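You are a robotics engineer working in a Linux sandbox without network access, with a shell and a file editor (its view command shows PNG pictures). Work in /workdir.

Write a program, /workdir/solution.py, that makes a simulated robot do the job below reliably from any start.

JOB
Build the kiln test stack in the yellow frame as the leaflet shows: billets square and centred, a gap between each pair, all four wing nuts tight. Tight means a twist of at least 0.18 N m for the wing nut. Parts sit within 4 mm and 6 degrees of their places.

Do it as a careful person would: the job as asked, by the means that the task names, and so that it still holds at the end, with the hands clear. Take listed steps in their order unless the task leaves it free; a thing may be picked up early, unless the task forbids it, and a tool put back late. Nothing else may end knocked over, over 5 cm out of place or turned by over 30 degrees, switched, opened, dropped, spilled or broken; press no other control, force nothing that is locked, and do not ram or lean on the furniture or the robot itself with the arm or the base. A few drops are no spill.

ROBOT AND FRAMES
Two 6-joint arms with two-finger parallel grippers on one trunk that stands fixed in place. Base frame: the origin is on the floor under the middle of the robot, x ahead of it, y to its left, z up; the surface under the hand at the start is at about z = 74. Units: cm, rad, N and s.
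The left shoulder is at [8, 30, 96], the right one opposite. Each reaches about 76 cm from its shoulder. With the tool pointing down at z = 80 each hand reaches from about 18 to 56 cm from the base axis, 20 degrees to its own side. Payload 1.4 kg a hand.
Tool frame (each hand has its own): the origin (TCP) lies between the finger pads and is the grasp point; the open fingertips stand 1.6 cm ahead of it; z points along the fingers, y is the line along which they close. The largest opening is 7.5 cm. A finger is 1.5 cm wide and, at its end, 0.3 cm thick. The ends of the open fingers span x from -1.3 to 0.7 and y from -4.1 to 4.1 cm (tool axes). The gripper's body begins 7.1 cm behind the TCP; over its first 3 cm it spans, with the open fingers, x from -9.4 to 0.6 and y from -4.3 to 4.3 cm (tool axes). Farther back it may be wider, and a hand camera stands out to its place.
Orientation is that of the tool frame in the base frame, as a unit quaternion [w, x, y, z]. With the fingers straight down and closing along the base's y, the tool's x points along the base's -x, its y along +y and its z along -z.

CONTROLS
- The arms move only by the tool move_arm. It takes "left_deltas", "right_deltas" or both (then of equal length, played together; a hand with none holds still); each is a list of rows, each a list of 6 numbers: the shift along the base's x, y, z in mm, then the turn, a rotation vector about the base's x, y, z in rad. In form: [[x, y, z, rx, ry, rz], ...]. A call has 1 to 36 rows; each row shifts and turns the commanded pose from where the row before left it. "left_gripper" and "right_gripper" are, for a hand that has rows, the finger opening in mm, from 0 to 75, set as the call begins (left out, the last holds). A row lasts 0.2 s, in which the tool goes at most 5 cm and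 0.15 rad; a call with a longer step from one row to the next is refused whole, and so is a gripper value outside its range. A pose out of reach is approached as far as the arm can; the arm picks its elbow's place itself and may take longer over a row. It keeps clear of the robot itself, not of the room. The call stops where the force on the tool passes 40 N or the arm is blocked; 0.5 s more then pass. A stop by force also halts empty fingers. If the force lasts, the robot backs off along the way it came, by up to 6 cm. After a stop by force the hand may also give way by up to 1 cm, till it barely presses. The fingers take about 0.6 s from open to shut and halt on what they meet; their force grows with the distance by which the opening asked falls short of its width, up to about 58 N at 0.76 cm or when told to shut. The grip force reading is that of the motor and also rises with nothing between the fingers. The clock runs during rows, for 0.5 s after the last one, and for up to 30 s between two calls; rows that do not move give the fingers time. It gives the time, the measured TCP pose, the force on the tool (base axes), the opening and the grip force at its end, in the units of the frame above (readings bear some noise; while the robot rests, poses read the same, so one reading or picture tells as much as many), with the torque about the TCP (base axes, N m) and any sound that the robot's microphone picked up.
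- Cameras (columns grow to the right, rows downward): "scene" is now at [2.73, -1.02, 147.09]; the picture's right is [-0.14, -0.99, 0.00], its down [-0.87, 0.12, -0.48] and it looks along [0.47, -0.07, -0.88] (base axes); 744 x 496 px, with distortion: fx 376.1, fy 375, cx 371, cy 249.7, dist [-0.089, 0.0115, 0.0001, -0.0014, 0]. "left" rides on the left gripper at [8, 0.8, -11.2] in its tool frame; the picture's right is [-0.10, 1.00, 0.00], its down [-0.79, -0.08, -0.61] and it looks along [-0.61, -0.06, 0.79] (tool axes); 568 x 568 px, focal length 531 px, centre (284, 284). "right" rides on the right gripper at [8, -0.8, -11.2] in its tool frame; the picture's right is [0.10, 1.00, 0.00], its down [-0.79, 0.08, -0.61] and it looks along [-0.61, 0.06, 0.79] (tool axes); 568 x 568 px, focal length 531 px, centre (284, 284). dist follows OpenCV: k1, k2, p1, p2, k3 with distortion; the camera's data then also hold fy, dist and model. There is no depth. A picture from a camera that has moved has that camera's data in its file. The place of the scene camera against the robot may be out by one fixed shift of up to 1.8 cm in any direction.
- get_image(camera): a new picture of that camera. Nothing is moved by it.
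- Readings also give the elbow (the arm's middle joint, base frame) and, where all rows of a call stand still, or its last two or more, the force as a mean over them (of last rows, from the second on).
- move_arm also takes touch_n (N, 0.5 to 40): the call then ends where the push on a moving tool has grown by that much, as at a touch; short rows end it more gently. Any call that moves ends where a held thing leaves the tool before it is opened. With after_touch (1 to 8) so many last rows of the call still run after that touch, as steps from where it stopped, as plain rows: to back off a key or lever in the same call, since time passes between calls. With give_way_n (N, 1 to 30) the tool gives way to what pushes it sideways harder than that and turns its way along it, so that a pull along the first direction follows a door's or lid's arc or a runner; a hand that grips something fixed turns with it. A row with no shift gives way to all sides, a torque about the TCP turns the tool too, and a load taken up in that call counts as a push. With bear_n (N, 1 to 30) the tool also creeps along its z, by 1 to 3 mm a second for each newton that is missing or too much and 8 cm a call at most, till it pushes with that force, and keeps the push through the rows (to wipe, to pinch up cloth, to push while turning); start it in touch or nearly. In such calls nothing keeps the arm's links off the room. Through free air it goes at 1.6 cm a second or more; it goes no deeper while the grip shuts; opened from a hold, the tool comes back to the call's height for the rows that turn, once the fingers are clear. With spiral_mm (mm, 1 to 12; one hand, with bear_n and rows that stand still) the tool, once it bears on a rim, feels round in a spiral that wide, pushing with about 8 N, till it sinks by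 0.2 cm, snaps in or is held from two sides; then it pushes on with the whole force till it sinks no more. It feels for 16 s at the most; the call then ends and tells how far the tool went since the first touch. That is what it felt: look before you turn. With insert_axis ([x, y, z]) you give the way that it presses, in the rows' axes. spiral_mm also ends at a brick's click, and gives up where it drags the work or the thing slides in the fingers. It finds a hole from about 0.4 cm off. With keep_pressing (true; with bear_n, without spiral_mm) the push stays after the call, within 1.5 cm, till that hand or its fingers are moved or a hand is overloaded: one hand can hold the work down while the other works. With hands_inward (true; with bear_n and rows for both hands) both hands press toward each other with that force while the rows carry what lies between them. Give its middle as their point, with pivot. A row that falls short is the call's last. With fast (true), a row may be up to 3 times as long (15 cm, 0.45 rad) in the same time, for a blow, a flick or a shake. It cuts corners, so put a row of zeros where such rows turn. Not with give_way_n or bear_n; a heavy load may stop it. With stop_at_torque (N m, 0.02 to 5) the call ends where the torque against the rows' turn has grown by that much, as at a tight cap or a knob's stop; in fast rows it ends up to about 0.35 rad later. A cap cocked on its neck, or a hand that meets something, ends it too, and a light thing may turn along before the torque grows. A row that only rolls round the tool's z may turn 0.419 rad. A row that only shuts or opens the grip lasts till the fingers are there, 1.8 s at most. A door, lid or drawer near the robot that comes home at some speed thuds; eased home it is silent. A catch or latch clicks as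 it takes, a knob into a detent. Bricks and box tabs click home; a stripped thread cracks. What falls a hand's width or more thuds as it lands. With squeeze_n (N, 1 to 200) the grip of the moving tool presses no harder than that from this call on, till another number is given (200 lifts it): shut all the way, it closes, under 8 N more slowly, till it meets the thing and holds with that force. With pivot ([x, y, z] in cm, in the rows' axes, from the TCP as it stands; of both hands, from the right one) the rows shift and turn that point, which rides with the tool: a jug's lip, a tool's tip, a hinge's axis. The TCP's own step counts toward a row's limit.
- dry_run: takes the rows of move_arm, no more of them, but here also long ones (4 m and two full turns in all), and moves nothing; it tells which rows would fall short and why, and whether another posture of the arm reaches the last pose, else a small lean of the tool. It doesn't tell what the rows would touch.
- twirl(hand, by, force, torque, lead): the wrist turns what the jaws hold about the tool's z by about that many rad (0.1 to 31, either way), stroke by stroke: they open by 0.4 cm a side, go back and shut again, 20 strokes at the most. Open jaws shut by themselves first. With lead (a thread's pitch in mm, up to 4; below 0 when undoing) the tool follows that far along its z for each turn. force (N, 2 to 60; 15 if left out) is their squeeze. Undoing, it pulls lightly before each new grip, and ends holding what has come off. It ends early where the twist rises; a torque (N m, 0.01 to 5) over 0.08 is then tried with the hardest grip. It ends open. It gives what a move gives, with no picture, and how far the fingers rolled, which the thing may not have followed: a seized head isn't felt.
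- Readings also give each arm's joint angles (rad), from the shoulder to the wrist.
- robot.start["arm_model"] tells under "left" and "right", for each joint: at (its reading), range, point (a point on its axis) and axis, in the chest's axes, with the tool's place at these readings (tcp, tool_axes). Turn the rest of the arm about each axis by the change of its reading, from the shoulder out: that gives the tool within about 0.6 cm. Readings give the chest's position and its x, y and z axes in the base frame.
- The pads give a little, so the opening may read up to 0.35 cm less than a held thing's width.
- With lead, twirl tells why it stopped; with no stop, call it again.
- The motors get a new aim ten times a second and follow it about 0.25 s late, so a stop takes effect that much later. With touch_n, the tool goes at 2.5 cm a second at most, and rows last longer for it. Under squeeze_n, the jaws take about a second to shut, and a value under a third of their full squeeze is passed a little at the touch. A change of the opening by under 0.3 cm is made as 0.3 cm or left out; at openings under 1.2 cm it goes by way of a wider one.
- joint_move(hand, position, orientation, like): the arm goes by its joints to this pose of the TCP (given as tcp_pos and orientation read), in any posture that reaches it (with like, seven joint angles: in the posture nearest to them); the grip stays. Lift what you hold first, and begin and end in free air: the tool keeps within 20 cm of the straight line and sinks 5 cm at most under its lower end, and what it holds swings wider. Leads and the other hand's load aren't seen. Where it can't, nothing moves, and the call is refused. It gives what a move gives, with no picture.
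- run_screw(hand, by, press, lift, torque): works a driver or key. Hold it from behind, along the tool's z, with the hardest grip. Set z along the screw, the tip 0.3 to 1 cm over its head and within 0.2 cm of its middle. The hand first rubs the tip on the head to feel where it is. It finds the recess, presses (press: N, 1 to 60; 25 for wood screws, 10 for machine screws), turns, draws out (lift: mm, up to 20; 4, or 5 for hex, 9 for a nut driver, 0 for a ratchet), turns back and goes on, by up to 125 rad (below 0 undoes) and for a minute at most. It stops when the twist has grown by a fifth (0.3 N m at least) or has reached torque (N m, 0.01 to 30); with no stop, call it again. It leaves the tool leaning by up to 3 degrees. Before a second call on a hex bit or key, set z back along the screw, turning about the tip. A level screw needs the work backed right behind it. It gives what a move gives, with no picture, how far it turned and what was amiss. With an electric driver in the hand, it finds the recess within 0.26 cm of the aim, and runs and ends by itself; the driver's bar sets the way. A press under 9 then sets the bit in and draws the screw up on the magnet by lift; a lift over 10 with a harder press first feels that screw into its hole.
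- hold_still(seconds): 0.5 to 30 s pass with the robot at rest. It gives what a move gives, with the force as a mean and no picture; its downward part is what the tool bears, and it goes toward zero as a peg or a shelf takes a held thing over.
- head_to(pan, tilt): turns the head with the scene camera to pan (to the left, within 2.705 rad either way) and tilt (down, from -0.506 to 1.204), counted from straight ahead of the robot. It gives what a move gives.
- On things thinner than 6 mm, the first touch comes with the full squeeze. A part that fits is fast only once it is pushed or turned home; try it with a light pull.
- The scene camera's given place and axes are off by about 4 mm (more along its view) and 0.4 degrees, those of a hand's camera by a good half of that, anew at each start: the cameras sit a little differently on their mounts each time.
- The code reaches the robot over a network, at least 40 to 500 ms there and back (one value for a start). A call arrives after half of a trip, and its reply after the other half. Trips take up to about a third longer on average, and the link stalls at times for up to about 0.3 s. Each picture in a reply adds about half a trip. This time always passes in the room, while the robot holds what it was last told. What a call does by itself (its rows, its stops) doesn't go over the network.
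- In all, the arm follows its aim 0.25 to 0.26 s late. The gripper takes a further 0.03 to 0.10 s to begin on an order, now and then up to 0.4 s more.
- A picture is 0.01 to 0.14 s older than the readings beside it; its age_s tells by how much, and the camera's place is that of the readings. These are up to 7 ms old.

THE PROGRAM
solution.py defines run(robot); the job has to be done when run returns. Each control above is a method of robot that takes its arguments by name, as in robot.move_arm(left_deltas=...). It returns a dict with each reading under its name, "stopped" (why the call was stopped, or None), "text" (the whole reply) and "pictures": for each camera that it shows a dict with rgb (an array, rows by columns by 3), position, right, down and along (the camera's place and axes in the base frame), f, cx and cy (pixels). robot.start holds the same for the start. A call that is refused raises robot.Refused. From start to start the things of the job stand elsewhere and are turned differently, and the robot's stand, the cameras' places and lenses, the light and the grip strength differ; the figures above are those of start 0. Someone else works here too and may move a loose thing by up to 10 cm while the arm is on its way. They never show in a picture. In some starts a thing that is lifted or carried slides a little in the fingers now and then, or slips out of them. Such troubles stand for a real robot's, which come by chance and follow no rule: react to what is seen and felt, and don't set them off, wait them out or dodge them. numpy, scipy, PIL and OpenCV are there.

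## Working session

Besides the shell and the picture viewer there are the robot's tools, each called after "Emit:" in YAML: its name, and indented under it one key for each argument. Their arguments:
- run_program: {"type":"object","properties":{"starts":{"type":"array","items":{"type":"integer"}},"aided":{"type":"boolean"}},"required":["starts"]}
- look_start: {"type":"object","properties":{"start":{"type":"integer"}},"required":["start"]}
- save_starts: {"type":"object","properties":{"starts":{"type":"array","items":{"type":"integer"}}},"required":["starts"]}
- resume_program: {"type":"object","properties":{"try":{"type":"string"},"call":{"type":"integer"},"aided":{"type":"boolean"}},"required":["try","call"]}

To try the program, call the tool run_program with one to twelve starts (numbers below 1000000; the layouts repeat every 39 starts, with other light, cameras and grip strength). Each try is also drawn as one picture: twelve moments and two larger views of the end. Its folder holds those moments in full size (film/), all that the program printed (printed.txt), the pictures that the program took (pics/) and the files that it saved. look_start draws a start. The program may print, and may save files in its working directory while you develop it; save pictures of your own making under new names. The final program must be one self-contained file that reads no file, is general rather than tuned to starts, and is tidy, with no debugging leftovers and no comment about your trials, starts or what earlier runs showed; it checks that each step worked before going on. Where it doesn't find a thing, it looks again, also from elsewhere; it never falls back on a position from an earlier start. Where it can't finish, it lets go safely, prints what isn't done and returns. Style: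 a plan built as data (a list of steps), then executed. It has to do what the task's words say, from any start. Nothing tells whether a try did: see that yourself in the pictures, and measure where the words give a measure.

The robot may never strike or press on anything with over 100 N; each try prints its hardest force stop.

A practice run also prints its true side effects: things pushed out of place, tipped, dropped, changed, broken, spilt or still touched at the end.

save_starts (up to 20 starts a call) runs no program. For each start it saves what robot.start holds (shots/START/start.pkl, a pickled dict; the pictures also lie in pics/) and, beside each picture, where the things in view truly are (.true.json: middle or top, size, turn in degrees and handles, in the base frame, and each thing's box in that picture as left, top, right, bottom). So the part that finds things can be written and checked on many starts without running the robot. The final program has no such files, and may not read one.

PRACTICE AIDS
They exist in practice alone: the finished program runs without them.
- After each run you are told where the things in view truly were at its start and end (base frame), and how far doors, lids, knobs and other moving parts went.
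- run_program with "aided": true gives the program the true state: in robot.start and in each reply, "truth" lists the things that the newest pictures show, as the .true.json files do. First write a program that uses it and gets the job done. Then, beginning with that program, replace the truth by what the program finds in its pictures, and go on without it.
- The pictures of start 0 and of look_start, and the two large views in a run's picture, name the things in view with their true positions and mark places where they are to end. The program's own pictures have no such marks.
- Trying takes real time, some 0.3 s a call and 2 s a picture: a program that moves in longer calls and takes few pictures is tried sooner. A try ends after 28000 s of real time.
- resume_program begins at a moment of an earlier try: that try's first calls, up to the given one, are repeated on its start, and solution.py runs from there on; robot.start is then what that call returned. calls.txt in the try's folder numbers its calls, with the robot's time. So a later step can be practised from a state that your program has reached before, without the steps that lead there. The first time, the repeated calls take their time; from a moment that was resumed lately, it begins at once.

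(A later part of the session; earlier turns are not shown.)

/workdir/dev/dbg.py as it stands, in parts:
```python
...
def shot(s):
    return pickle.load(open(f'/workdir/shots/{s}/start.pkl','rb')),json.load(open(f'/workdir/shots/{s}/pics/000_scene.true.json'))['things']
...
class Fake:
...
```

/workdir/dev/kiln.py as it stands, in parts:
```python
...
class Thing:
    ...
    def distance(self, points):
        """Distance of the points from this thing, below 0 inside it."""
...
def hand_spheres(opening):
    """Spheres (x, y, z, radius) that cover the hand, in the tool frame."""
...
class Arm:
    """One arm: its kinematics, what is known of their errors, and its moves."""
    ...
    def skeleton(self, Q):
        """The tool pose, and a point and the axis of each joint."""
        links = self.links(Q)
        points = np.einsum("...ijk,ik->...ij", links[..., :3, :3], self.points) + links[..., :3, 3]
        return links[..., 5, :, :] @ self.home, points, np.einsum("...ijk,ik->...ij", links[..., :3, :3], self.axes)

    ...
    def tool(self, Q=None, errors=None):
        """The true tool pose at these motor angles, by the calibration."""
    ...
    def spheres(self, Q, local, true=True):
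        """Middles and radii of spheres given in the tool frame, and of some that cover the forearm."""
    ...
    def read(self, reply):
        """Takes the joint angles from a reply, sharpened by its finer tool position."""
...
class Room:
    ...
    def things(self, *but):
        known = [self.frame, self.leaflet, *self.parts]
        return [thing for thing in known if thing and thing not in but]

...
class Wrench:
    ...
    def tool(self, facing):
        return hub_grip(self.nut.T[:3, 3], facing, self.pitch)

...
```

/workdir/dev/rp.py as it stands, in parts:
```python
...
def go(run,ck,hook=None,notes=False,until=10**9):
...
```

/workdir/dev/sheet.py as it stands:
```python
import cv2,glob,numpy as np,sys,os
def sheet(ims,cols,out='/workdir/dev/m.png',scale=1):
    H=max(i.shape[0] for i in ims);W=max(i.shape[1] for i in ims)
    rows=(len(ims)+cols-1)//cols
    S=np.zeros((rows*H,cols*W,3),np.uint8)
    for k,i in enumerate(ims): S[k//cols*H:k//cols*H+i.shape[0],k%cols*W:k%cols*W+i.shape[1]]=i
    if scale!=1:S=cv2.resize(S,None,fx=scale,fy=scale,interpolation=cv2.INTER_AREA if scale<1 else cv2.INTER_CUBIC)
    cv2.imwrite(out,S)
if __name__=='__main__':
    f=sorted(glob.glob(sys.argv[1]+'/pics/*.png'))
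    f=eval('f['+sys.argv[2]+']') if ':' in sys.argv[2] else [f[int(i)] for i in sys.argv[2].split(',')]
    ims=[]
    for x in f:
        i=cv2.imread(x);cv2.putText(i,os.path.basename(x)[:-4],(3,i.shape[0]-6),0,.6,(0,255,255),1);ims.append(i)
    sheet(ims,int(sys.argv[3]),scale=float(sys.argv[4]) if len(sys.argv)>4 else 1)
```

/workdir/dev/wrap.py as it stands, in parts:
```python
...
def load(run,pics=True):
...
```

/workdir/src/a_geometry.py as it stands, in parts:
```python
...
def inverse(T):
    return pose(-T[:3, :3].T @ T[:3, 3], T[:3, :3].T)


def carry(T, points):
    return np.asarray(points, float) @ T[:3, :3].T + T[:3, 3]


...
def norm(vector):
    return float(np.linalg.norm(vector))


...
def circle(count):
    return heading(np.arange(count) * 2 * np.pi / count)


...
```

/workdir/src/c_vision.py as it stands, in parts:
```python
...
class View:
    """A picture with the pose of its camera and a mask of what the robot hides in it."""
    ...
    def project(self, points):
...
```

```bash
cd /workdir; cat src/i_nearer.py; cat src/z_plan.py
```

```text
# ---------------------------------------------------------------- parts that lie badly

POKES = ((0.6, 0), (0.78, 0), (0.9, 0.8), (0.9, -0.8), (1.08, 0.95), (1.08, -0.95))     # pitch and roll of fingertips in a hole


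def table_gap(room, part, poses, margin=1.0):
    """The least gap of a part, lying at each of the poses, from other things and the table's edge."""
    local = np.array([(x, y, 0) for x in np.linspace(-1, 1, 13) for y in (-1, 0, 1)]) * part.shape.boxes[0, 1]
    points = local @ poses[..., :3, :3].swapaxes(-1, -2) + poses[..., None, :3, 3]
    points[..., 2] = TABLE + 0.5
    gap = clearance(points, np.zeros(len(local)), room.things(part), table=False)
    return np.where(room.table.on_table(points, margin).all(-1), gap, -1.0)


def best_of(costs, count):
    order = np.argsort(costs)[:count]
    return order[np.isfinite(costs[order])]


def free_spots(room, part, gap):
    """Poses in which a part would lie on the table with a gap around it, the nearer ones first."""
    x, y, _ = part.T[:3, 3]
    z = TABLE + height_of(part) / 2
    spots = np.array([flat(*values) for values in room.random.uniform((26, -66, z, -1.6), (58, 66, z, 1.6), (8000, 4))])
    spots = spots[table_gap(room, part, spots, 2 * gap) > gap]
    return spots[np.argsort(np.linalg.norm(spots[:, :2, 3] - (x, y), axis=1) + room.random.uniform(0, 50, len(spots)))[:200]]


def plan_transfer(room, part, picks, spots, onward):
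    """The best move of a part to one of some spots, each with a cost of going on from it, or None."""
    grips, grip_costs = grips_of(part)
    onward = onward + 0.03 * np.linalg.norm(spots[:, :2, 3] - part.T[:2, 3], axis=1)
    spots, onward = spots[np.isfinite(onward)], onward[np.isfinite(onward)]
    moves = []
    for arm, (costs, openings, ways) in picks.items():
        for i in best_of(costs + grip_costs, 6 if len(spots) else 0):
            flip = HALF_TURN if ways[i] else pose()
            laying = access(room, arm, part, spots @ grips[i], HOVER, [width_of(part) + 1.7])[0]
            total = costs[i] + grip_costs[i] + laying + onward
            moves.append(Move(total.min(), arm, part, flip @ grips[i], openings[i], spots[total.argmin()] @ flip))
    return cheapest(moves)


def plan_relay(room, part, goal, picks):
    """A move to a spot on the table from where the part can be taken to its goal, or None."""
    grips, grip_costs = grips_of(part)
    spots = free_spots(room, part, 1.2)
    onward = np.full(len(spots), np.inf)
    for arm in room.arms if len(spots) else ():
        costs = place_options(room, arm, part, goal, grips)[0] + grip_costs
        for i in best_of(np.where(np.abs(grips[:, 0, 3]) < 5, costs, np.inf), 2):
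            taking = access(room, arm, part, spots @ grips[i], HOVER, [width_of(part) + 1.7], 0.12)[0]
            onward = np.minimum(onward, taking + costs[i])
    return plan_transfer(room, part, picks, spots, onward)


def lay_flat(room, part):
    """Lays a fallen part flat on the table. One on its edge is leaned over till it drops on its face."""
    spots = free_spots(room, part, 2.8 if is_on_edge(part) else 1.2)
    if is_on_edge(part):
        leaning = [spot @ pose(R=turn(X * room.random.choice((-0.87, 0.87)))) for spot in spots]
        spots = np.array([raised(T, TABLE + 0.25 - lowest_of(T, corners_of(part))) for T in leaning]).reshape(-1, 4, 4)
    move = plan_transfer(room, part, all_picks(room, part), spots, 0.1 * np.abs(spots[:, 0, 3] - 40))
    check(move, "the fallen %s can't be taken as it lies" % part.kind)
    note("lay flat", move.arm.side, move.cost, part.T[:3, 3], is_on_edge(part), move.grip[:3, 3], np.arccos(-move.grip[2, 2]), move.goal[:2, 3], np.degrees(yaw_of(move.goal)))
    arm = move.arm
    pick(room, move)
    if not is_on_edge(part):
        lay_down(room, arm, move.goal, 0.3)
        part.fallen = False
        return
    room.go(arm, arm.solve(raised(tool_for(arm, move.goal), 3))[0])
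    arm.line(tool_for(arm, move.goal), 1.0)
    arm.held = None
    room.forget(part)
    arm.set_fingers(width_of(part) + 0.7)
    arm.line(arm.tool() @ pose(-3 * Z), 0.7)
    arm.line(raised(arm.tool(), 3))


def trailing(T, hole, paths, wheelbase):
    """Poses of a strip that is pulled by a hole along each path, its far end trailing."""
    toward = np.tile(np.sign(hole) * T[:3, 0], (len(paths), 1))
    poses = np.tile(T, (*paths.shape[:2], 1, 1))
    for i in range(1, paths.shape[1]):
        toward = unit(paths[:, i] - paths[:, i - 1] + wheelbase * toward)
        poses[:, i, :3, 0] = np.sign(hole) * toward
        poses[:, i, :3, 1] = np.cross(Z, poses[:, i, :3, 0])
        poses[:, i, :2, 3] = (paths[:, i] - abs(hole) * toward)[:, :2]
    return poses


def stretch(arm, poses, grip):
    """How far out the wrist has to be to take a strip at these poses."""
    wrists = [poses[..., :2, :] @ (way @ grip @ (-4.4, 0, -22, 1)) for way in (pose(), HALF_TURN)]
    return np.linalg.norm(np.array(wrists) - arm.points[0, :2], axis=-1).min(0)


def poking(point, R):
    """The tool pose that has the lowest corner of the shut fingers at a point."""
    corners = FINGER_ENDS @ R.T
    lowest = corners[corners[:, 2] < corners[:, 2].min() + 0.05].mean(0)
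    return pose(point - lowest, R)


class Drag:
    """How one arm pulls a strip over the table with its fingertips in a hole."""

    def __init__(self, cost, arm, part, hole, R, path):
        self.cost, self.arm, self.part, self.hole, self.R, self.path = cost, arm, part, hole, R, path

    def start(self):
        return carry(self.part.T, (self.hole, 0, HEIGHT[self.part.kind] / 2))


def plan_drag(room, part):
    random = room.random
    grips, grip_costs = grips_of(part)
    usual = grips[np.argmin(grip_costs)]
    drags = []
    for arm, hole in itertools.product(room.arms, (-ROD_X, ROD_X)):
        start = carry(part.T, (hole, 0, HEIGHT[part.kind] / 2))
        bearing = np.arctan2(*(start - arm.points[0])[1::-1])
        leans = [(swing, rank, *poke) for swing in (0, -0.3, 0.3, -0.6, 0.6) for rank, poke in enumerate(POKES)]
        Rs = [turn(Z * (bearing + swing)) @ turn(-Y * pitch) @ DOWN @ turn(Z * roll) for swing, _, pitch, roll in leans]
        costs = access(room, arm, part, [poking(start - 0.5 * Z, R) for R in Rs], 3.5, [0.0], 0.1)[0]
        costs += [0.4 * abs(swing) + 0.25 * rank for swing, rank, _, _ in leans]
        if not np.isfinite(costs).any():
            continue
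        angles = bearing + np.pi + random.uniform(-1.7, 1.7, (400, 1)) * (1, 0.6) + random.normal(0, 0.4, (400, 2)) * (0, 1)
        legs = np.dstack([np.cos(angles), np.sin(angles), 0 * angles]) * random.uniform(1.5, 16, (400, 2, 1))
        paths = start + np.cumsum(np.repeat(np.concatenate([0 * legs[:, :1], legs / 8], 1), (1, 8, 8), 1), 1)
        outcomes = np.array([trailing(part.T, hole, paths, wheelbase) for wheelbase in (12.5, 25)])
        gaps = table_gap(room, part, outcomes)
        travel = np.linalg.norm(paths - start, axis=2)
        short = np.maximum(np.minimum(1.2, gaps[..., :1] - 0.3 + 0.1 * travel) - gaps, 0).max((0, 2))
        reach = np.maximum(stretch(arm, outcomes[:, :, -1], usual).mean(0), 43)
        scores = 0.3 * reach + 5 * short + 0.03 * np.abs(legs).sum((1, 2))
        scores[(short > 0.6) | (travel[:, -1] < 4)] = np.inf
        for i, j in itertools.product(best_of(costs, 4), best_of(scores, 14)):
            drags.append(Drag(costs[i] + scores[j], arm, part, hole, Rs[i], paths[j] - start))
    for drag in sorted(drags, key=lambda drag: drag.cost)[:150]:
        Q, reached = drag.arm.solve([poking(drag.start() + shift - 0.3 * Z, drag.R) for shift in drag.path[::2]])
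        if reached.all() and Q[:, 2].min() > STRAIGHT_ELBOW and arm_clearance(drag.arm, Q, room.things(part), 0.0).min() > 0.3:
            return drag
    return None


def pull_over(room, drag):
    arm, part = drag.arm, drag.part
    room.go(arm, arm.solve(poking(drag.start() + 3 * Z, drag.R))[0], 0.0)
    room.confirm(arm, part)
    start = drag.start()
    arm.line(poking(start + 0.6 * Z, drag.R))
    arm.settle(poking(start + 0.6 * Z, drag.R), 0.12, depth=0.3, tries=4)
    arm.line(poking(start - 0.7 * Z, drag.R), 0.6, touching=True)
    note("poked", twist_between(poking(start, drag.R), arm.tool()), arm.force)
    shifts = np.vstack([np.linspace(a, b, int(norm(b - a) / 0.7) + 2)[1:] for a, b in zip(drag.path, drag.path[1:])])
    arm.slack = np.clip(arm.slack, -2 * FRICTION, 2 * FRICTION)
    arm.follow(arm.solve([poking(start + shift - 0.7 * Z, drag.R) for shift in shifts], arm.q)[0], touching=True)
    note("dragged", twist_between(poking(start + drag.path[-1], drag.R), arm.tool()), arm.force, drag.path[[8, 16], :2])
    arm.line(raised(arm.tool(), 4))
    unmoved, part.T = Thing(part.kind, part.T), trailing(part.T, drag.hole, (start + drag.path)[None], 18)[0, -1]
    note("expected", part.T[:2, 3], np.degrees(yaw_of(part.T)))
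    room.last_seen = [part.T[:3, 3], start]
    view = room.survey()[0]
    if room.missing(part.kind) and not room.in_sight(view, unmoved, 0.95):      # the fingertips may have slipped out of the hole
        room.parts.append(unmoved)


def bring_nearer(room, picks, goal):
    """Lays one of the parts where it can be taken from, or else pulls one nearer."""
    move = cheapest([plan_relay(room, part, goal, options) for part, options in picks.items()
                     if any(np.isfinite(costs).any() for costs, _, _ in options.values())])
    if move:
        note("relay", move.arm.side, move.cost, move.part.T[:2, 3], move.grip[:3, 3], np.arccos(-move.grip[2, 2]), move.goal[:2, 3], np.degrees(yaw_of(move.goal)))
        pick(room, move)
        lay_down(room, move.arm, move.goal, 0.3)
        return
    drag = cheapest([plan_drag(room, part) for part in picks])
    check(drag, "no part of that kind is within reach")
    note("drag", drag.arm.side, drag.cost, drag.start(), np.arccos(-drag.R[2, 2]), drag.path[[8, 16], :2])
    pull_over(room, drag)


# ---------------------------------------------------------------- after a setback

def put_back(room, arm):
    """Lays the held part down where it was taken from."""
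    part = arm.held
    if room.frame.distance(part.T[:3, 3]) < 8:
        arm.line(raised(arm.tool(), max(0.5, TABLE + ROD_TOP + 3 - part.T[2, 3])))
    room.travel(arm, arm.solve(raised(arm.taken_at, HOVER - 1))[0])
    arm.line(raised(arm.taken_at, 0.1), 0.8)
    let_go(arm, part.T, HOVER)


def free_hands(room):
    """Empties the hands and draws them up from whatever they touch."""
    for arm in room.arms:
        part = arm.held
        if part and arm.opening < 0.3:
            room.forget(part)
            arm.held = part = None
        if part:
            arm.hold(part)
            put_back(room, arm)
        elif not arm.is_parked():
            arm.relax()
            if arm.opening > 0.1:
                arm.set_fingers(arm.opening + 1.0)
            arm.line(raised(arm.tool(), 4))


def look_at(room, place, distance, choice):
    """Takes a hand's camera to one of the vantages of a place. Gives the arm, or None if none gets there."""
    options = vantages(room, place, distance)
    if options:
        arm, q = options[(room.setbacks - 1 + choice) % len(options)]
        room.go(arm, q, 7.5)
        return arm


def examine(room, part, views):
    """Finds out how a part lies that has turned up somewhere new, adding views from close by to the given ones."""
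    for choice in range(2):
        arm = look_at(room, part.T[:3, 3], 33, choice)
        if not arm or not part.fallen and room.find_again(arm, part, 0.88):
            return
        views = [*views, room.look(arm)]
        support, found = locate(part, views, room.things(part))
        note("examined", part.kind, support, found.fallen, is_on_edge(found), found.T[:3, 3], np.degrees(tip_of(found.T)), view=views[-1], things=[found])
        if support > (0.87, 0.74)[choice]:
            room.parts[room.parts.index(part)] = found
            return
    if part.fallen:
        room.forget(part)
    elif not room.find_again(arm, part, 0.55):
        room.parts.remove(part)


def search_frame(room):
    """Looks for a wing nut that has dropped on the stack or on the frame's plate, and makes sure from close by."""
    top, plate = BAR_TOP - HEIGHT["bar"], TABLE + PLATE[2]
    for x, levels in ((0, (top, BAR_TOP)), (-ROD_X, (plate,)), (ROD_X, (plate,))):
        place = carry(room.frame.T, (x, 0, levels[0] - TABLE))
        arm = look_at(room, place, 27, 0)
        view = arm and room.look(arm)
        for level in levels if arm else ():
            nut = spot_nut(view, place, 11, room.things(), level)
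            closer = nut and look_at(room, hub_of(nut), 21, 1)
            nut = closer and spot_nut(room.look(closer), hub_of(nut), 1.5, room.things(), level, 0.75)
            if nut:
                return room.parts.append(nut)


def look_around(room):
    """Finds the loose parts anew, with a hand's camera where the head's doesn't show them."""
    before = [part for part in room.parts if not part.fallen]
    nut_lost = room.missing("nut") and len(room.landmarks()) > 2
    views = room.survey()
    if nut_lost and (room.setbacks > 1 or any(room.frame.distance(place) < 10 for place in room.last_seen)):
        search_frame(room)
    behind = [carry(room.frame.T, (18, y, 0)) for y in (0, 14, -14)]
    for part in [part for part in room.parts if part.kind != "nut"]:
        if not any(old.kind == part.kind and norm(old.T[:3, 3] - part.T[:3, 3]) < 1.0 for old in before):
            examine(room, part, views)
    for place in room.last_seen + behind:
        arm = any(map(room.missing, COUNTS)) and look_at(room, np.r_[place[:2], TABLE], 34, 0)
        if arm:
            view = room.look(arm)
            for part in room.search(view, [flat_guesses, fallen_guesses], place, 22, 0.68):
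                examine(room, part, [view, *views])
            spots = TablePlan(view, room.things(), room.table).spots()
            room.parts += room.nuts_at([(score / 3, spot) for score, spot in spots if norm((spot - place)[:2]) < 18])
            note("searched", [kind for kind in COUNTS if room.missing(kind)], view=view, things=room.parts)


def recover(room):
    """Gets back to where a step can begin: hands empty, parts flat on the table, the top billets true."""
    free_hands(room)
    look_around(room)
    for _ in range(4):
        fallen = [part for part in room.parts if part.fallen]
        if fallen:
            part = max(fallen, key=lambda part: part.T[2, 3])
            lay_flat(room, part)
            if part not in room.parts:
                look_around(room)
    height = max((part.T[2, 3] for part in room.parts if part.placed), default=0)
    if room.top_billets and height < room.top_billets[1][2, 3] + 0.5:
        true_up(room, *room.top_billets)


# ---------------------------------------------------------------- the plan

BILLET_X = 3.7
CREEP = {"red": 0.0, "green": 0.04, "blue": 0.1}    # tightening draws the billets this far toward the bar that is clamped first
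ATTEMPTS = 10
SETBACKS = Trouble, ValueError, IndexError      # the last two where a picture leaves nothing to reckon with


def get_ready(room):
    room.survey()
    for arm in room.arms:
        room.calibrate(arm)


def clear_hands(room):
    for arm in room.arms:
        room.park(arm)


def make_plan():
    """The leaflet's steps: what each is, its action, the kind of part, and places in the frame's own axes."""
    plan, level = [("find the parts", get_ready, None, [])], RAIL[2]
    for kind in ("red", "sticker", "green", "sticker", "blue", "bar"):
        z = level + HEIGHT[kind] / 2
        level += HEIGHT[kind]
        if kind in ("sticker", "bar"):
            plan += [("thread on a " + kind, stack_part, kind, [flat(0, side * ROD_Y, z)]) for side in (1, -1)]
        else:
            places = [flat(side * BILLET_X, CREEP[kind], z, np.pi / 2) for side in (1, -1)]
            plan += [("lay a %s billet" % kind, stack_part, kind, [place]) for place in places]
            plan += [("true up the %s billets" % kind, true_up, kind, places)]
    rods = [flat(x * ROD_X, y * ROD_Y, ROD_TOP) for y in (1, -1) for x in (1, -1)]
    for rod in rods:
        plan += [("set on a wing nut", bring_nut, "nut", [rod]), ("run down a wing nut", run_down, "nut", [rod])]
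    plan += [("tighten a wing nut", tighten, "nut", [rod]) for rod in rods[::-1]]
    return plan + [("clear the hands", clear_hands, None, [])]


def carry_out(room, name, action, kind, places):
    """Does one step of the plan, with new attempts after setbacks. Tells whether it is done."""
    for room.setbacks in range(ATTEMPTS):
        try:
            if room.setbacks:
                recover(room)
            details = [kind, *(room.frame.T @ place for place in places)] if kind else []
            action(room, *details)
            return True
        except (*SETBACKS, room.robot.Refused) as trouble:
            print("%s: %s" % (name, trouble))
            note("TROUBLE", name, trouble)
            isinstance(trouble, Trouble) or __import__("traceback").print_exc(-3, __import__("sys").stdout)  # DEV
    return False


def give_up(room, steps):
    for _ in range(3):
        try:
            free_hands(room)
            clear_hands(room)
            break
        except (*SETBACKS, room.robot.Refused) as trouble:
            print("letting go:", trouble)
    print("Not done: %s, and the %d steps after it." % (steps[0][0], len(steps) - 1))


def run(robot):
    room, plan = Room(robot), make_plan()
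    for index, step in enumerate(plan):
        if not carry_out(room, *step):
            return give_up(room, plan[index:])
    print("The stack is built and its four wing nuts are tight.")
```

```bash
cd /workdir; du -sh runs dev shots 2>/dev/null; ls runs/047_start249 | head -30; ls runs/*/ck_*.pkl | wc -l; cat dev/nt.sh; cat dev/rp.py; cat dev/wrap.py
```

```text
69G	runs
191M	dev
508M	shots
calls.txt
ck_0.pkl
ck_1.pkl
ck_10.pkl
ck_11.pkl
ck_12.pkl
ck_13.pkl
ck_14.pkl
ck_15.pkl
ck_16.pkl
ck_17.pkl
ck_18.pkl
ck_19.pkl
ck_2.pkl
ck_20.pkl
ck_21.pkl
ck_22.pkl
ck_23.pkl
ck_24.pkl
ck_25.pkl
ck_26.pkl
ck_27.pkl
ck_28.pkl
ck_3.pkl
ck_4.pkl
ck_5.pkl
ck_6.pkl
ck_7.pkl
ck_8.pkl
ck_9.pkl
1704
#!/bin/bash
# nt.sh RUN from to
awk -v a=$2 -v b=$3 '$1>=a && $1<=b' /workdir/runs/$1*/notes.txt | grep -v -E "^[0-9]+ (candidate|scene|settle|fit|turned|on rod) " | cut -c1-${4:-170}
"""replays a run from a checkpoint: rp.go(run, ck, hook)"""
from dbg import *
from wrap import *
import runner as R, re
def go(run,ck,hook=None,notes=False,until=10**9):
    d=glob.glob(f'/workdir/runs/{run}*')[0]
    n=int(re.search(r'CHECKPOINT %s call (\d+)'%ck,open(d+'/notes.txt').read()).group(1)) if ck is not None else 0
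    rb=Replay(d,n); rb.L=rb.L[:until]
    room=R.restore(d+f'/ck_{ck}.pkl',rb) if ck is not None else K.Room(rb)
    if notes: K.note=lambda *v,**k: print(rb.n,' '.join(R.fmt(x) for x in v)[:150])
    if hook: hook(room,rb)
    try:
        for step in K.make_plan()[(ck+1 if ck is not None else 0):]:
            if not K.carry_out(room,*step): break
    except End as e: print(e)
    return room
"""dev only: logs the calls of a run"""
import pickle,os,re,sys,json,glob,copy,time
import numpy as np, cv2
def strip(r):
    r=dict(r)
    if r.get('pictures'): r['pictures']={c:{k:v for k,v in p.items() if k!='rgb'} for c,p in r['pictures'].items()}
    return r
class Logged:
    def __init__(s,robot):
        s.robot=robot; s.start=robot.start; s.Refused=robot.Refused; s.n=0
        s.number=int(re.search(r'start(\d+)',os.getcwd()).group(1))
        s.f=open('log.pkl','wb'); pickle.dump(robot.start,s.f); s.f.flush()
    def __getattr__(s,name):
        if name.startswith('__'): raise AttributeError(name)
        def call(**k):
            t=time.time(); r=getattr(s.robot,name)(**k); s.n+=1
            pickle.dump((s.n,name,k,strip(r),time.time()-t),s.f); s.f.flush()
            return r
        return call
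def load(run,pics=True):
    if not os.path.isdir(run): run=sorted(glob.glob(f'/workdir/runs/{run}*'))[0]
    f=open(run+'/log.pkl','rb'); start=pickle.load(f); L=[]
    while True:
        try: L.append(pickle.load(f))
        except EOFError: break
    files={}
    for c in('scene','left','right'): files[c]=sorted(glob.glob(run+f'/pics/*_{c}.png'),key=lambda x:int(os.path.basename(x).split('_')[0]))
    for c in files:
        ps=[r['pictures'][c] for n,name,k,r,t in L if c in (r.get('pictures') or {})]
        for p,x in zip(ps[::-1],files[c][::-1]): p['file']=x
    return start,L
def with_rgb(p):
    return {**p,'rgb':cv2.imread(p['file'])[...,::-1].copy()}
class End(Exception): pass
class Replay(Logged):
    """feeds a run's replies back, from a call on"""
    def __init__(s,run,n=0):
        s.start,s.L=load(run); s.n=n; s.Refused=KeyError
    def __getattr__(s,name):
        if name.startswith('__'): raise AttributeError(name)
        def call(**k):
            if s.n>=len(s.L): raise End(f'end of log at {name}')
            n,nm,kk,r,t=s.L[s.n]
            if nm!=name: raise End(f'diverged at {n}: {name} for {nm}')
            s.n+=1; r=dict(r)
            if r.get('pictures'): r['pictures']={c:with_rgb(p) for c,p in r['pictures'].items()}
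            return r
        return call
```

```bash
cd /workdir; du -sh runs/04[0-7]_start2{00,49,50} 2>/dev/null; for p in 00 01 02 03; do du -shc runs/$p* 2>/dev/null | tail -1; done; bash dev/nt.sh 047_start249 380 450 200
```

```text
160M	runs/040_start200
1.2G	runs/046_start249
1.2G	runs/047_start249
1.2G	runs/046_start250
1.2G	runs/047_start250
232M	total
125M	total
96M	total
658M	total
381 held blue (0.82 237) [-0.02 0.01 0.02 | -0.1 -0.0 -0.1] <93>
382 down [-0.02 -0.08 0.34 | -0.6 -0.3 -0.1] [1.30 -1.40 0.70]
385 paint blue [45.01 -16.41] 9 0.00 0.00 5.53
385 found blue True [45.01 -16.41 86.10] -89.98 <94>
385 placed blue [0.01 -0.09 0.00] 0.04
385 CHECKPOINT 12 call 385 t 847.50
385 STEP 13 true up the blue billets
388 overseen blue (0.99 198) [-0.02 -0.16 0.00 | 0.0 -0.0 -0.1] <95>
388 overseen blue (0.98 196) [0.00 0.25 0.00 | -0.0 -0.0 -0.1] <96>
388 placed blue [-0.03 -0.03 -0.00] 0.09
388 placed blue [0.01 0.15 0.00] 0.09
389 AUDIT 13 True [-3.70 0.25 -0.10] [3.66 0.07 -0.10]
389 CHECKPOINT 13 call 389 t 858.30
389 STEP 14 thread on a bar
389 drag left 16.66 [76.06 6.99 75.80] 1.08 [-15.20 -3.52 -29.86 1.41]
392 found bar True [78.81 14.71 74.90] 72.91 <97>
394 poked [0.28 -0.17 -0.04 | -0.3 -1.1 0.3] [-2.20 0.70 0.40]
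396 dragged [-0.12 0.04 -1.19 | 0.1 0.2 0.2] [0.60 -0.90 -1.50] [-15.20 -3.52 -29.86 1.41]
397 expected [54.62 9.64] 9.58
399 survey ((bar [65.20 -12.60] 76) (bar [66.80 9.00] 38) (nut [41.40 -60.30] 0) (nut [41.80 29.20] 0) (nut [54.20 -52.50] 0) (nut [54.90 26.80] 0)) <98>
399 relay right 9.30 [66.77 8.97] [-7.49 0.00 0.95] 0.66 [57.29 8.97] 32.48
402 found bar True [67.56 9.02 74.90] 37.84 <99>
406 TROUBLE thread on a bar the fingers met something
410 TROUBLE thread on a bar the arm was stopped on its way
416 survey ((bar [65.20 -12.60] 76) (bar [66.80 9.00] 38) (nut [41.40 -60.30] 0) (nut [41.80 29.20] 0) (nut [54.20 -52.50] 0) (nut [54.90 26.70] 0)) <100>
417 overseen blue (0.98 196) [0.03 0.08 0.00 | 0.0 -0.0 -0.3] <101>
417 overseen blue (0.63 128) [0.21 -0.20 0.00 | -0.0 0.0 0.2] <102>
417 placed blue [-0.00 0.05 -0.00] 0.37
417 placed blue [0.22 -0.04 0.00] 0.13
417 move blue right 2.00 [45.22 -16.36] [2.69 -0.00 1.13] 0.66 6.90
420 paint blue [44.51 -16.24] 9 0.00 0.00 8.92
420 found blue True [44.51 -16.24 86.10] -81.85 <103>
423 closed 5.15 [0.50 0.00 2.10]
425 held blue (0.87 248) [-0.07 -0.01 -0.04 | 0.1 -0.3 -0.1] <104>
427 held blue (0.87 254) [0.00 -0.01 0.00 | -0.0 -0.0 -0.1] <105>
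429 held blue (0.92 269) [0.04 0.01 -0.01 | -0.0 -0.1 -0.0] <106>
435 down [-0.18 0.29 -0.04 | 0.3 -0.1 0.4] [-0.60 0.20 0.10]
438 paint blue [44.64 -15.78] 9 0.00 0.00 9.00
438 found blue True [44.64 -15.78 86.10] -89.53 <107>
438 placed blue [-0.17 0.33 0.00] 0.49
438 move blue right 2.04 [44.64 -15.78] [2.69 -0.00 1.13] 0.66 6.90
440 paint blue [44.66 -15.81] 9 0.00 0.00 9.00
440 found blue True [44.66 -15.81 86.10] -89.56 <108>
443 closed 5.15 [-0.30 1.10 1.40]
445 held blue (0.85 246) [-0.02 -0.01 -0.01 | -0.0 -0.3 0.1] <109>
447 held blue (0.86 248) [-0.04 -0.02 0.01 | 0.0 0.1 0.0] <110>
449 held blue (0.92 266) [0.04 0.02 -0.01 | 0.0 -0.1 0.0] <111>
```

```bash
cd /workdir; sed -n 395,415p runs/047_start249/calls.txt | cut -c1-300; ls runs/047_start249/film
```

```text
395 884.2 s move_arm
396 887.6 s move_arm
397 890.1 s move_arm
398 898.2 s move_arm
399 898.6 s get_image
400 909.8 s move_arm
401 914.2 s move_arm
402 914.6 s get_image
403 916.9 s move_arm
404 918.0 s move_arm
405 919.1 s move_arm
406 921.4 s move_arm
407 922.4 s move_arm
408 923.7 s move_arm
409 925.3 s move_arm
410 927.1 s move_arm
411 928.1 s move_arm
412 929.4 s move_arm
413 931.7 s move_arm
414 940.4 s move_arm
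415 943.5 s move_arm
00_0s.png
01_121s.png
02_302s.png
03_634s.png
04_859s.png
05_1147s.png
06_1323s.png
07_1507s.png
08_1852s.png
09_2281s.png
10_2713s.png
11_3031s.png
```

```bash
cd /workdir; ls -d runs/0[0-3]* | wc -l; for p in 040 041 042 043 044 045 046 047; do du -shc runs/$p* 2>/dev/null | tail -1; done; du -sh runs/047_start249/pics; ls runs/047_start249 | grep -v ck_ | head; du -shc runs/047_start249/ck_* | tail -1
```

```text
48
956M	total
15M	total
89M	total
14G	total
14G	total
13G	total
14G	total
14G	total
104M	runs/047_start249/pics
calls.txt
film
film.png
log.pkl
notes.txt
ov
pics
printed.txt
solution.py
1.1G	total
```

```bash
cd /workdir/dev; cat > /tmp/a.py <<'E'
from wrap import *
s,L=load('047_start249')
for n,name,a,r,t in L:
    if 399<=n<=414:
        print(n,name,{k:(len(v) if isinstance(v,list) else v) for k,v in a.items()})
        if 'right_tcp_pos' in r: print('   ',r['right_tcp_pos'],r['right_force'],r['right_ft_torque'],r['right_joint angles'],r['right_elbow'],r['stopped'])
        if r.get('stopped'): print(r['text'][:400])
E
PYTHONPATH=.:$PYTHONPATH python /tmp/a.py; cat dbg.py; cat runner.py
```

```text
399 get_image {'camera': 'scene'}
400 move_arm {'right_deltas': 36, 'right_gripper': 39.0}
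    [61.92, -0.58, 95.91] [-1.0, 0.0, -1.2] [0.0, 0.0, -0.02] [0.428, 0.942, 0.0, 0.731, 0.625, 1.372, 0.061] [27.29, -20.31, 111.5] None
401 move_arm {'right_deltas': 17, 'right_gripper': 39.0}
    [60.07, 6.45, 82.09] [1.9, 1.4, 0.3] [-0.03, 0.0, 0.02] [0.574, 1.244, 0.0, 0.635, 0.518, 1.473, -0.101] [28.69, -15.29, 104.41] None
402 get_image {'camera': 'right'}
403 move_arm {'right_deltas': 6}
    [61.43, 7.25, 82.97] [-3.8, -0.9, 5.8] [-0.65, 0.6, -0.13] [0.574, 1.311, 0.0, 0.496, 0.543, 1.475, -0.105] [29.11, -15.01, 102.8] None
404 move_arm {'right_deltas': 1}
    [61.67, 7.19, 82.41] [-1.2, 1.4, 12.1] [-1.38, 1.34, -0.15] [0.578, 1.349, 0.0, 0.438, 0.565, 1.496, -0.106] [29.29, -14.91, 101.79] None
405 move_arm {'right_deltas': 1}
    [61.38, 7.16, 81.54] [-2.2, 1.0, 17.9] [-2.29, 2.19, -0.28] [0.579, 1.36, 0.0, 0.442, 0.567, 1.496, -0.113] [29.29, -14.8, 101.5] None
406 move_arm {'right_deltas': 8}
    [61.33, 7.25, 81.99] [0.4, 0.2, 1.0] [-0.08, 0.05, 0.0] [0.588, 1.34, 0.0, 0.463, 0.56, 1.517, -0.122] [29.1, -14.6, 101.98] stopped in row 7 (right hand): the arm was blocked (hand on something outside); the commanded pose is now the measured one
time: 921.4
left_tcp_pos: [8.0, 54.62, 98.09]
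left_orientation: [-0.001, -0.681, 0.732, -0.002]
left_force: [-0.2, 0.5, -1.0]
left_ft_torque: [0.02, -0.03, 0.01]
left_width: 0.0
left_finger_force: 42.3
left_joint angles: [-1.492, 0.075, 0.0, 1.745, 1.325, 1.569, 0.007]
left_elbow: [6.3, 33.98, 122.31]
right_tcp_pos: [61.33, 7.25, 81.99]
right_orientation: [0.364, -0.331, 0.864, 0.112]
right_force:
407 move_arm {'right_deltas': 1}
    [61.45, 7.49, 82.31] [1.0, 1.1, 1.0] [-0.25, 0.24, -0.09] [0.586, 1.344, 0.0, 0.452, 0.555, 1.51, -0.122] [29.1, -14.61, 101.9] None
408 move_arm {'right_deltas': 1, 'squeeze_n': 200, 'right_gripper': 49.2}
    [61.41, 7.5, 82.29] [-6.8, -2.4, 5.8] [-0.85, 0.76, -0.1] [0.586, 1.33, 0.0, 0.482, 0.538, 1.506, -0.122] [28.99, -14.68, 102.3] None
409 move_arm {'right_deltas': 4}
    [60.59, 6.97, 81.91] [-17.5, -11.0, 2.1] [-0.53, 0.51, -0.01] [0.586, 1.307, 0.0, 0.522, 0.56, 1.504, -0.122] [28.9, -14.8, 102.91] None
410 move_arm {'right_deltas': 36}
    [58.73, 5.98, 79.38] [3.6, 2.7, 0.3] [-0.03, 0.03, -0.04] [0.592, 1.323, 0.0, 0.541, 0.628, 1.51, -0.133] [28.89, -14.59, 102.51] stopped in row 3 (right hand): the arm was blocked (hand on something outside); the commanded pose is now the measured one
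time: 927.1
left_tcp_pos: [7.99, 54.62, 98.09]
left_orientation: [-0.001, -0.682, 0.732, -0.002]
left_force: [-0.6, 0.9, -0.6]
left_ft_torque: [-0.02, 0.03, 0.0]
left_width: 0.0
left_finger_force: 43.3
left_joint angles: [-1.494, 0.075, 0.0, 1.745, 1.325, 1.569, 0.007]
left_elbow: [6.3, 33.98, 122.31]
right_tcp_pos: [58.73, 5.98, 79.38]
right_orientation: [0.304, -0.345, 0.882, 0.101]
right_force:
411 move_arm {'right_deltas': 1}
    [58.43, 5.8, 78.62] [2.9, 3.0, -0.6] [-0.02, 0.03, -0.02] [0.592, 1.335, 0.0, 0.536, 0.641, 1.51, -0.131] [29.01, -14.59, 102.1] None
412 move_arm {'right_deltas': 1, 'squeeze_n': 200, 'right_gripper': 59.3}
    [58.72, 6.08, 79.36] [-1.6, -1.2, -0.6] [-0.05, -0.09, -0.02] [0.592, 1.323, 0.0, 0.543, 0.625, 1.506, -0.126] [28.9, -14.6, 102.51] None
413 move_arm {'right_deltas': 7}
    [58.96, 6.15, 83.64] [-9.8, -5.4, 4.6] [-1.18, 1.14, 0.09] [0.592, 1.283, 0.0, 0.464, 0.717, 1.508, -0.145] [28.69, -14.7, 103.49] None
414 move_arm {'right_deltas': 36}
    [20.89, -60.26, 96.88] [1.3, -1.4, 0.4] [-0.03, 0.01, -0.01] [-1.14, 0.321, 0.0, 1.484, 1.232, 1.508, -0.04] [10.28, -39.38, 121.09] None
import pickle,json,glob,sys,time
import kiln as K
from kiln import *
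from sheet import sheet
np.set_printoptions(precision=2,suppress=True,linewidth=170)
HH={'red-ended billet':('red',3.0),'green-ended billet':('green',2.4),'blue-ended billet':('blue',1.8),'drilled sticker':('sticker',1.6),'clamp bar':('bar',1.8)}
def truth_things(T):
    out=[]
    for t in T:
        if t['name'] in HH:
            k,h=HH[t['name']]
            if 'billet' in t['name']: out.append(Thing(k,flat(*t['centre'],np.radians(t['yaw']))))
            else: out.append(Thing(k,flat(*t['centre'],np.radians(t['yaw']+90))))
    return out
def shot(s):
    return pickle.load(open(f'/workdir/shots/{s}/start.pkl','rb')),json.load(open(f'/workdir/shots/{s}/pics/000_scene.true.json'))['things']
def draw(view,things,k=1,box=None,gain=None,screens=(),spacing=5,text=''):
    im=view.rgb[...,::-1]
    g=gain or min(3,200/np.percentile(im,95)); im=np.clip(im*g,0,255).astype(np.uint8)
    im=im.copy(); cs,_=cv2.findContours(view.hidden,cv2.RETR_LIST,cv2.CHAIN_APPROX_NONE); cv2.drawContours(im,cs,-1,(255,120,0),1)
    x0,y0,x1,y1=box or (0,0,im.shape[1],im.shape[0])
    im=cv2.resize(im[y0:y1,x0:x1],None,fx=k,fy=k,interpolation=cv2.INTER_CUBIC)
    for t in things:
        e=Edges(view,t,[*things,*screens],spacing); o,tr=e.measure(1.5)
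        for u,oo,tt in zip(e.pixels,o,tr):
            c=(0,255,0) if tt>.3 and abs(oo)<1.2 else (255,0,255)
            p=(u+.5-(x0,y0))*k-.5
            cv2.circle(im,tuple(np.rint(p*8).astype(int)),8 if k>1.4 else 5,c,-1,cv2.LINE_AA,3)
    cv2.putText(im,text,(3,im.shape[0]-6),0,.5,(0,255,255),1)
    return im
def rough_mask(v,h):
    m=v.hidden
    for P in ([(0,325),(100,255),(145,195),(158,205),(130,455),(280,465),(285,530),(410,530),(408,260),(425,220),(490,300),(568,360),(568,568),(0,568)],):
        P=np.array(P)
        if h=='left': P=P*[-1,1]+[567,0]; P=np.vstack([P[:4],[(437,440),(285,450),(285,510),(160,520)],P[8:]])
        cv2.fillPoly(m,[P.astype(np.int32)],1)
class Fake:
    def __init__(s,start): s.start=start
"""dev only: runs the plan with notes and checkpoints"""
import pickle,os,sys,time,traceback
import numpy as np, cv2
import kiln as K
from wrap import Logged
from dbg import draw
def fmt(v):
    if isinstance(v,(float,np.floating)): return '%.2f'%v
    if isinstance(v,np.ndarray):
        if v.shape==(6,): return '['+' '.join('%.2f'%x for x in v[:3])+' | '+' '.join('%.1f'%np.degrees(x) for x in v[3:])+']'
        return '['+' '.join('%.2f'%x for x in v.ravel())+']'
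    if isinstance(v,(list,tuple)): return '('+' '.join(fmt(x) for x in v)+')'
    return str(v)
class P(pickle.Pickler):
    def persistent_id(s,o):
        if isinstance(o,Logged): return 'robot'
        if isinstance(o,K.Shape):
            for k,v in K.SHAPES.items():
                if v is o: return 'shape:'+k
            if o is K.NUT_ANY_WAY: return 'NUT_ANY_WAY'
            for k,v in K.ON_EDGE.items():
                if v is o: return 'edge:'+k
def restore(path,robot):
    class U(pickle.Unpickler):
        def persistent_load(s,i): return robot if i=='robot' else K.SHAPES[i[6:]] if i.startswith('shape:') else K.ON_EDGE[i[5:]] if i.startswith('edge:') else getattr(K,i)
    return U(open(path,'rb')).load()
def setup(robot):
    robot=Logged(robot); f=open('notes.txt','w'); os.makedirs('ov',exist_ok=True); cnt=[0]
    def note(*v,view=None,things=(),**k):
        s='%d '%robot.n+' '.join(fmt(x) for x in v)
        if view is not None:
            cnt[0]+=1; cv2.imwrite('ov/%03d.jpg'%cnt[0],draw(view,[t for t in things if t],text=f'{cnt[0]} #{robot.n} {v[0]}')); s+=f' <{cnt[0]}>'
        print(s,file=f,flush=True)
    K.note=note
    return robot
def checkpoint(room,name):
    P(open(f'ck_{name}.pkl','wb')).dump(room); K.note('CHECKPOINT',name,'call',room.robot.n,'t',max(a.reply.get('time',0) for a in room.arms))
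def resume(robot,run,name):
    import glob
    return restore(glob.glob(f'/workdir/runs/{run}*')[0]+f'/ck_{name}.pkl',robot)
_resume=resume
def resume(robot,run,name):
    room=_resume(robot,run,name)
    if room.leaflet and not hasattr(room.leaflet.shape,'hulls'): room.leaflet.shape=K.Shape(boxes=room.leaflet.shape.boxes)
    return room
_resume2=resume
def resume(robot,run,name):
    room=_resume2(robot,run,name)
    if not hasattr(room,'blanks'): room.blanks=[]
    for a in room.arms:
        if not hasattr(a,'torque'): a.torque=np.zeros(3)
    return room
def full(robot,run=None,ck=None,stop=None,fix=None):
    import resource
    cv2.setNumThreads(1)
    robot=setup(robot)
    room=resume(robot,run,ck) if run else K.Room(robot)
    if fix: fix(room)
    plan=K.make_plan()
    try:
        for i in range(int(ck)+1 if run else 0,stop or len(plan)):
            K.note('STEP',i,plan[i][0])
            if not K.carry_out(room,*plan[i]):
                K.give_up(room,plan[i:]); break
            if i in (13,15,23,24,25,26,28): audit(room,i)
            checkpoint(room,i)
        else: print('done')
    except Exception:
        print(traceback.format_exc()[-900:])
    print('cpu %.0f s, mem %.0f MB'%(time.process_time(),resource.getrusage(resource.RUSAGE_SELF).ru_maxrss/1024))
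_resume3=resume
def resume(robot,run,name):
    room=_resume3(robot,run,name)
    if not hasattr(room,'top_billets'): room.top_billets=None
    for p in room.parts+[room.frame,room.leaflet]:
        if not hasattr(p,'fallen'): p.fallen=False
    for a in room.arms:
        if not hasattr(a,'surprise'): a.surprise=0
    return room
def audit(room,i):
    import copy
    F=room.frame.T
    ps=sorted([p for p in room.parts if p.placed and p.kind in('blue','bar')],key=lambda p:(p.kind,round(p.T[0,3]/3),p.T[1,3]))
    keep=[p.T for p in ps]
    n=K.note; K.note=lambda *a,**k:None
    try: ok=room.oversee(ps)
    finally: K.note=n
    K.note('AUDIT',i,ok,*[np.r_[K.carry(K.inverse(F),p.T[:3,3])[:2],np.degrees(K.wrapped(K.yaw_of(p.T)-K.yaw_of(F),np.pi/2))] for p in ps])
    for p,T in zip(ps,keep): p.T=T
```

```bash
cd /workdir; rm -f runs/04[3-5]_*/ck_*.pkl; df -h . | tail -1; cd dev; cat > /tmp/a.py <<'E'
from rp import *
def hook(room,rb):
    global RM; RM=room
room=go('047_start249',13,hook,until=406)
s,L=load('047_start249')
arm=room.arms[1]
print([ (p.kind,p.T[:3,3].round(1)) for p in room.parts if p.placed])
for n,name,a,r,t in L:
    if 401<=n<=413 and 'right_tcp_pos' in r:
        arm.read(r)
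        loc=K.hand_spheres(arm.opening)
        m,rad=arm.spheres(arm.q,loc)
        best=[]
        for th in room.things():
            d=th.distance(m)-rad
            i=d.argmin(); best.append((round(d[i],2),th.kind,th.T[:3,3].round(1).tolist(),i,(loc[i] if i<len(loc) else 'fore'),m[i].round(1).tolist()))
        best.sort(key=lambda b:b[0])
        print(n,arm.tool()[:3,3],arm.force,best[:2])
        T,pts,ax=arm.skeleton(arm.q)
        print('    joints in tool',K.carry(K.inverse(T),pts)[2:].round(1).tolist())
E
PYTHONPATH=.:$PYTHONPATH python /tmp/a.py 2>&1 | cut -c1-330
```

```text
/dev/vda        252G   37G   45G  45% /
thread on a bar: the fingers met something
end of log at move_arm
[('sticker', array([48.7, -9.4, 80.4])), ('red', array([ 52.3, -16.5,  78.1])), ('red', array([ 45.1, -16.5,  78.1])), ('green', array([ 52.2, -16.5,  82.4])), ('sticker', array([ 48.7, -23.4,  80.4])), ('green', array([ 44.9, -16.5,  82.4])), ('sticker', array([48.7, -9.4, 84.4])), ('blue', array([ 45. , -16.2,  86.1])), ('blue
401 [60.78  4.44 80.5 ] [1.9 1.4 0.3] [(np.float64(0.25), 'blue', [52.4, -16.3, 86.1], np.int64(108), array([  7.6,  -0.5, -12. ,   1.9]), [50.6, -4.2, 85.3]), (np.float64(0.93), 'green', [52.2, -16.5, 82.4], np.int64(108), array([  7.6,  -0.5, -12. ,   1.9]), [50.6, -4.2, 85.3])]
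    joints in tool [[12.6, 4.3, -42.2], [-4.5, 0.7, -24.0], [-8.3, -0.4, -16.6], [-4.4, 0.0, -13.1]]
403 [62.15  5.28 81.27] [-3.8 -0.9  5.8] [(np.float64(0.97), 'blue', [52.4, -16.3, 86.1], np.int64(108), array([  7.6,  -0.5, -12. ,   1.9]), [51.7, -3.5, 85.4]), (np.float64(1.6), 'green', [52.2, -16.5, 82.4], np.int64(108), array([  7.6,  -0.5, -12. ,   1.9]), [51.7, -3.5, 85.4])]
    joints in tool [[13.0, 4.3, -41.8], [-4.5, 0.7, -24.0], [-8.3, -0.4, -16.6], [-4.4, 0.0, -13.1]]
404 [62.48  5.07 80.73] [-1.2  1.4 12.1] [(np.float64(0.97), 'blue', [52.4, -16.3, 86.1], np.int64(108), array([  7.6,  -0.5, -12. ,   1.9]), [51.9, -3.5, 84.9]), (np.float64(1.36), 'green', [52.2, -16.5, 82.4], np.int64(108), array([  7.6,  -0.5, -12. ,   1.9]), [51.9, -3.5, 84.9])]
    joints in tool [[13.5, 3.8, -41.4], [-4.5, 0.5, -24.0], [-8.3, -0.4, -16.6], [-4.4, 0.0, -13.1]]
405 [62.25  4.89 79.88] [-2.2  1.  17.9] [(np.float64(0.92), 'blue', [52.4, -16.3, 86.1], np.int64(108), array([  7.6,  -0.5, -12. ,   1.9]), [51.8, -3.7, 84.3]), (np.float64(0.99), 'green', [52.2, -16.5, 82.4], np.int64(108), array([  7.6,  -0.5, -12. ,   1.9]), [51.8, -3.7, 84.3])]
    joints in tool [[13.5, 3.9, -41.4], [-4.5, 0.6, -24.0], [-8.3, -0.4, -16.6], [-4.4, 0.0, -13.1]]
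406 [62.22  4.95 80.34] [0.4 0.2 1. ] [(np.float64(0.94), 'blue', [52.4, -16.3, 86.1], np.int64(108), array([  7.6,  -0.5, -12. ,   1.9]), [51.7, -3.5, 84.7]), (np.float64(1.23), 'green', [52.2, -16.5, 82.4], np.int64(108), array([  7.6,  -0.5, -12. ,   1.9]), [51.7, -3.5, 84.7])]
    joints in tool [[13.4, 3.5, -41.6], [-4.5, 0.4, -24.0], [-8.3, -0.5, -16.6], [-4.4, 0.0, -13.1]]
407 [62.37  5.2  80.63] [1.  1.1 1. ] [(np.float64(1.07), 'blue', [52.4, -16.3, 86.1], np.int64(108), array([  7.6,  -0.5, -12. ,   1.9]), [51.9, -3.4, 84.8]), (np.float64(1.42), 'green', [52.2, -16.5, 82.4], np.int64(108), array([  7.6,  -0.5, -12. ,   1.9]), [51.9, -3.4, 84.8])]
    joints in tool [[13.3, 3.7, -41.6], [-4.5, 0.4, -24.0], [-8.3, -0.5, -16.6], [-4.4, 0.0, -13.1]]
408 [62.3   5.25 80.61] [-6.8 -2.4  5.8] [(np.float64(1.07), 'blue', [52.4, -16.3, 86.1], np.int64(108), array([  7.6,  -0.5, -12. ,   1.9]), [51.8, -3.4, 84.8]), (np.float64(1.4), 'green', [52.2, -16.5, 82.4], np.int64(108), array([  7.6,  -0.5, -12. ,   1.9]), [51.8, -3.4, 84.8])]
    joints in tool [[13.0, 3.8, -42.0], [-4.5, 0.5, -24.0], [-8.3, -0.5, -16.6], [-4.4, 0.0, -13.1]]
409 [61.46  4.7  80.3 ] [-17.5 -11.    2.1] [(np.float64(0.6), 'blue', [52.4, -16.3, 86.1], np.int64(108), array([  7.6,  -0.5, -12. ,   1.9]), [51.1, -3.9, 85.0]), (np.float64(1.07), 'green', [52.2, -16.5, 82.4], np.int64(108), array([  7.6,  -0.5, -12. ,   1.9]), [51.1, -3.9, 85.0])]
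    joints in tool [[13.4, 3.9, -41.5], [-4.5, 0.5, -24.0], [-8.3, -0.5, -16.6], [-4.4, 0.0, -13.1]]
410 [59.57  3.58 77.96] [3.6 2.7 0.3] [(np.float64(-0.1), 'green', [52.2, -16.5, 82.4], np.int64(108), array([  7.6,  -0.5, -12. ,   1.9]), [49.8, -4.7, 84.0]), (np.float64(0.11), 'blue', [52.4, -16.3, 86.1], np.int64(108), array([  7.6,  -0.5, -12. ,   1.9]), [49.8, -4.7, 84.0])]
    joints in tool [[14.5, 4.0, -40.3], [-4.5, 0.4, -24.0], [-8.3, -0.5, -16.6], [-4.4, 0.0, -13.1]]
411 [59.25  3.38 77.24] [ 2.9  3.  -0.6] [(np.float64(-0.27), 'green', [52.2, -16.5, 82.4], np.int64(108), array([  7.6,  -0.5, -12. ,   1.9]), [49.5, -4.8, 83.6]), (np.float64(0.34), 'blue', [52.4, -16.3, 86.1], np.int64(108), array([  7.6,  -0.5, -12. ,   1.9]), [49.5, -4.8, 83.6])]
    joints in tool [[14.7, 4.0, -40.1], [-4.5, 0.4, -24.0], [-8.3, -0.5, -16.6], [-4.4, 0.0, -13.1]]
412 [59.56  3.69 77.93] [-1.6 -1.2 -0.6] [(np.float64(-0.01), 'green', [52.2, -16.5, 82.4], np.int64(108), array([  7.6,  -0.5, -12. ,   1.9]), [49.7, -4.6, 84.0]), (np.float64(0.23), 'blue', [52.4, -16.3, 86.1], np.int64(108), array([  7.6,  -0.5, -12. ,   1.9]), [49.7, -4.6, 84.0])]
    joints in tool [[14.4, 3.9, -40.4], [-4.5, 0.5, -24.0], [-8.3, -0.5, -16.6], [-4.4, 0.0, -13.1]]
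413 [59.82  3.79 82.17] [-9.8 -5.4  4.6] [(np.float64(-0.02), 'blue', [52.4, -16.3, 86.1], np.int64(108), array([  7.6,  -0.5, -12. ,   1.9]), [49.9, -4.7, 87.9]), (np.float64(0.99), 'blue', [45.0, -16.2, 86.1], np.int64(108), array([  7.6,  -0.5, -12. ,   1.9]), [49.9, -4.7, 87.9])]
    joints in tool [[15.8, 4.3, -38.5], [-4.5, 0.5, -24.0], [-8.3, -0.6, -16.6], [-4.4, 0.0, -13.1]]
```

```bash
cd /workdir/dev; cat > /tmp/a.py <<'E'
from dbg import *
ims=[]
for s in (0,3):
    st,T=shot(s)
    rb=Fake(st)
    v=K.View(st['pictures']['scene'])
    im=v.rgb[...,::-1].copy(); k=4
    im=cv2.resize(im,None,fx=k,fy=k,interpolation=cv2.INTER_CUBIC)
    for side in('left','right'):
        arm=K.Arm(rb,side)
        m,r=arm.spheres(arm.q,K.hand_spheres(7.5))
        for mm,rr in list(zip(m,r))[-20:-6]:
            p=v.project(np.array([mm]))
            p=p[0] if isinstance(p,tuple) else p
            d=np.linalg.norm(mm-v.T[:3,3])
            cv2.circle(im,tuple(np.rint((p[0]+.5)*k).astype(int)),int(rr/d*376*k),(0,255,255),1)
    ims.append(im)
cv2.imwrite('m.png',cv2.resize(ims[0],None,fx=.5,fy=.5,interpolation=cv2.INTER_AREA))
E
PYTHONPATH=.:$PYTHONPATH python /tmp/a.py; grep -n "def project" -A12 ../src/c_vision.py
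```

```text
18:    def project(self, points):
19-        local = carry(inverse(self.T), points)
20-        xy = local[..., :2] / np.maximum(local[..., 2:], 0.5)
21-        if self.dist.any():
22-            k1, k2, p1, p2, k3 = self.dist
23-            x, y = xy[..., 0], xy[..., 1]
24-            r2 = np.minimum(x * x + y * y, 2.5)
25-            radial = 1 + r2 * (k1 + r2 * (k2 + r2 * k3))
26-            xy = np.stack([x * radial + 2 * p1 * x * y + p2 * (r2 + 2 * x * x),
27-                           y * radial + p1 * (r2 + 2 * y * y) + 2 * p2 * x * y], -1)
28-        return xy * self.focal + self.centre
29-
30-    def rays(self, pixels):[ WARN:0@0.296] global loadsave.cpp:1063 imwrite_ Unsupported depth image for selected encoder is fallbacked to CV_8U.
```

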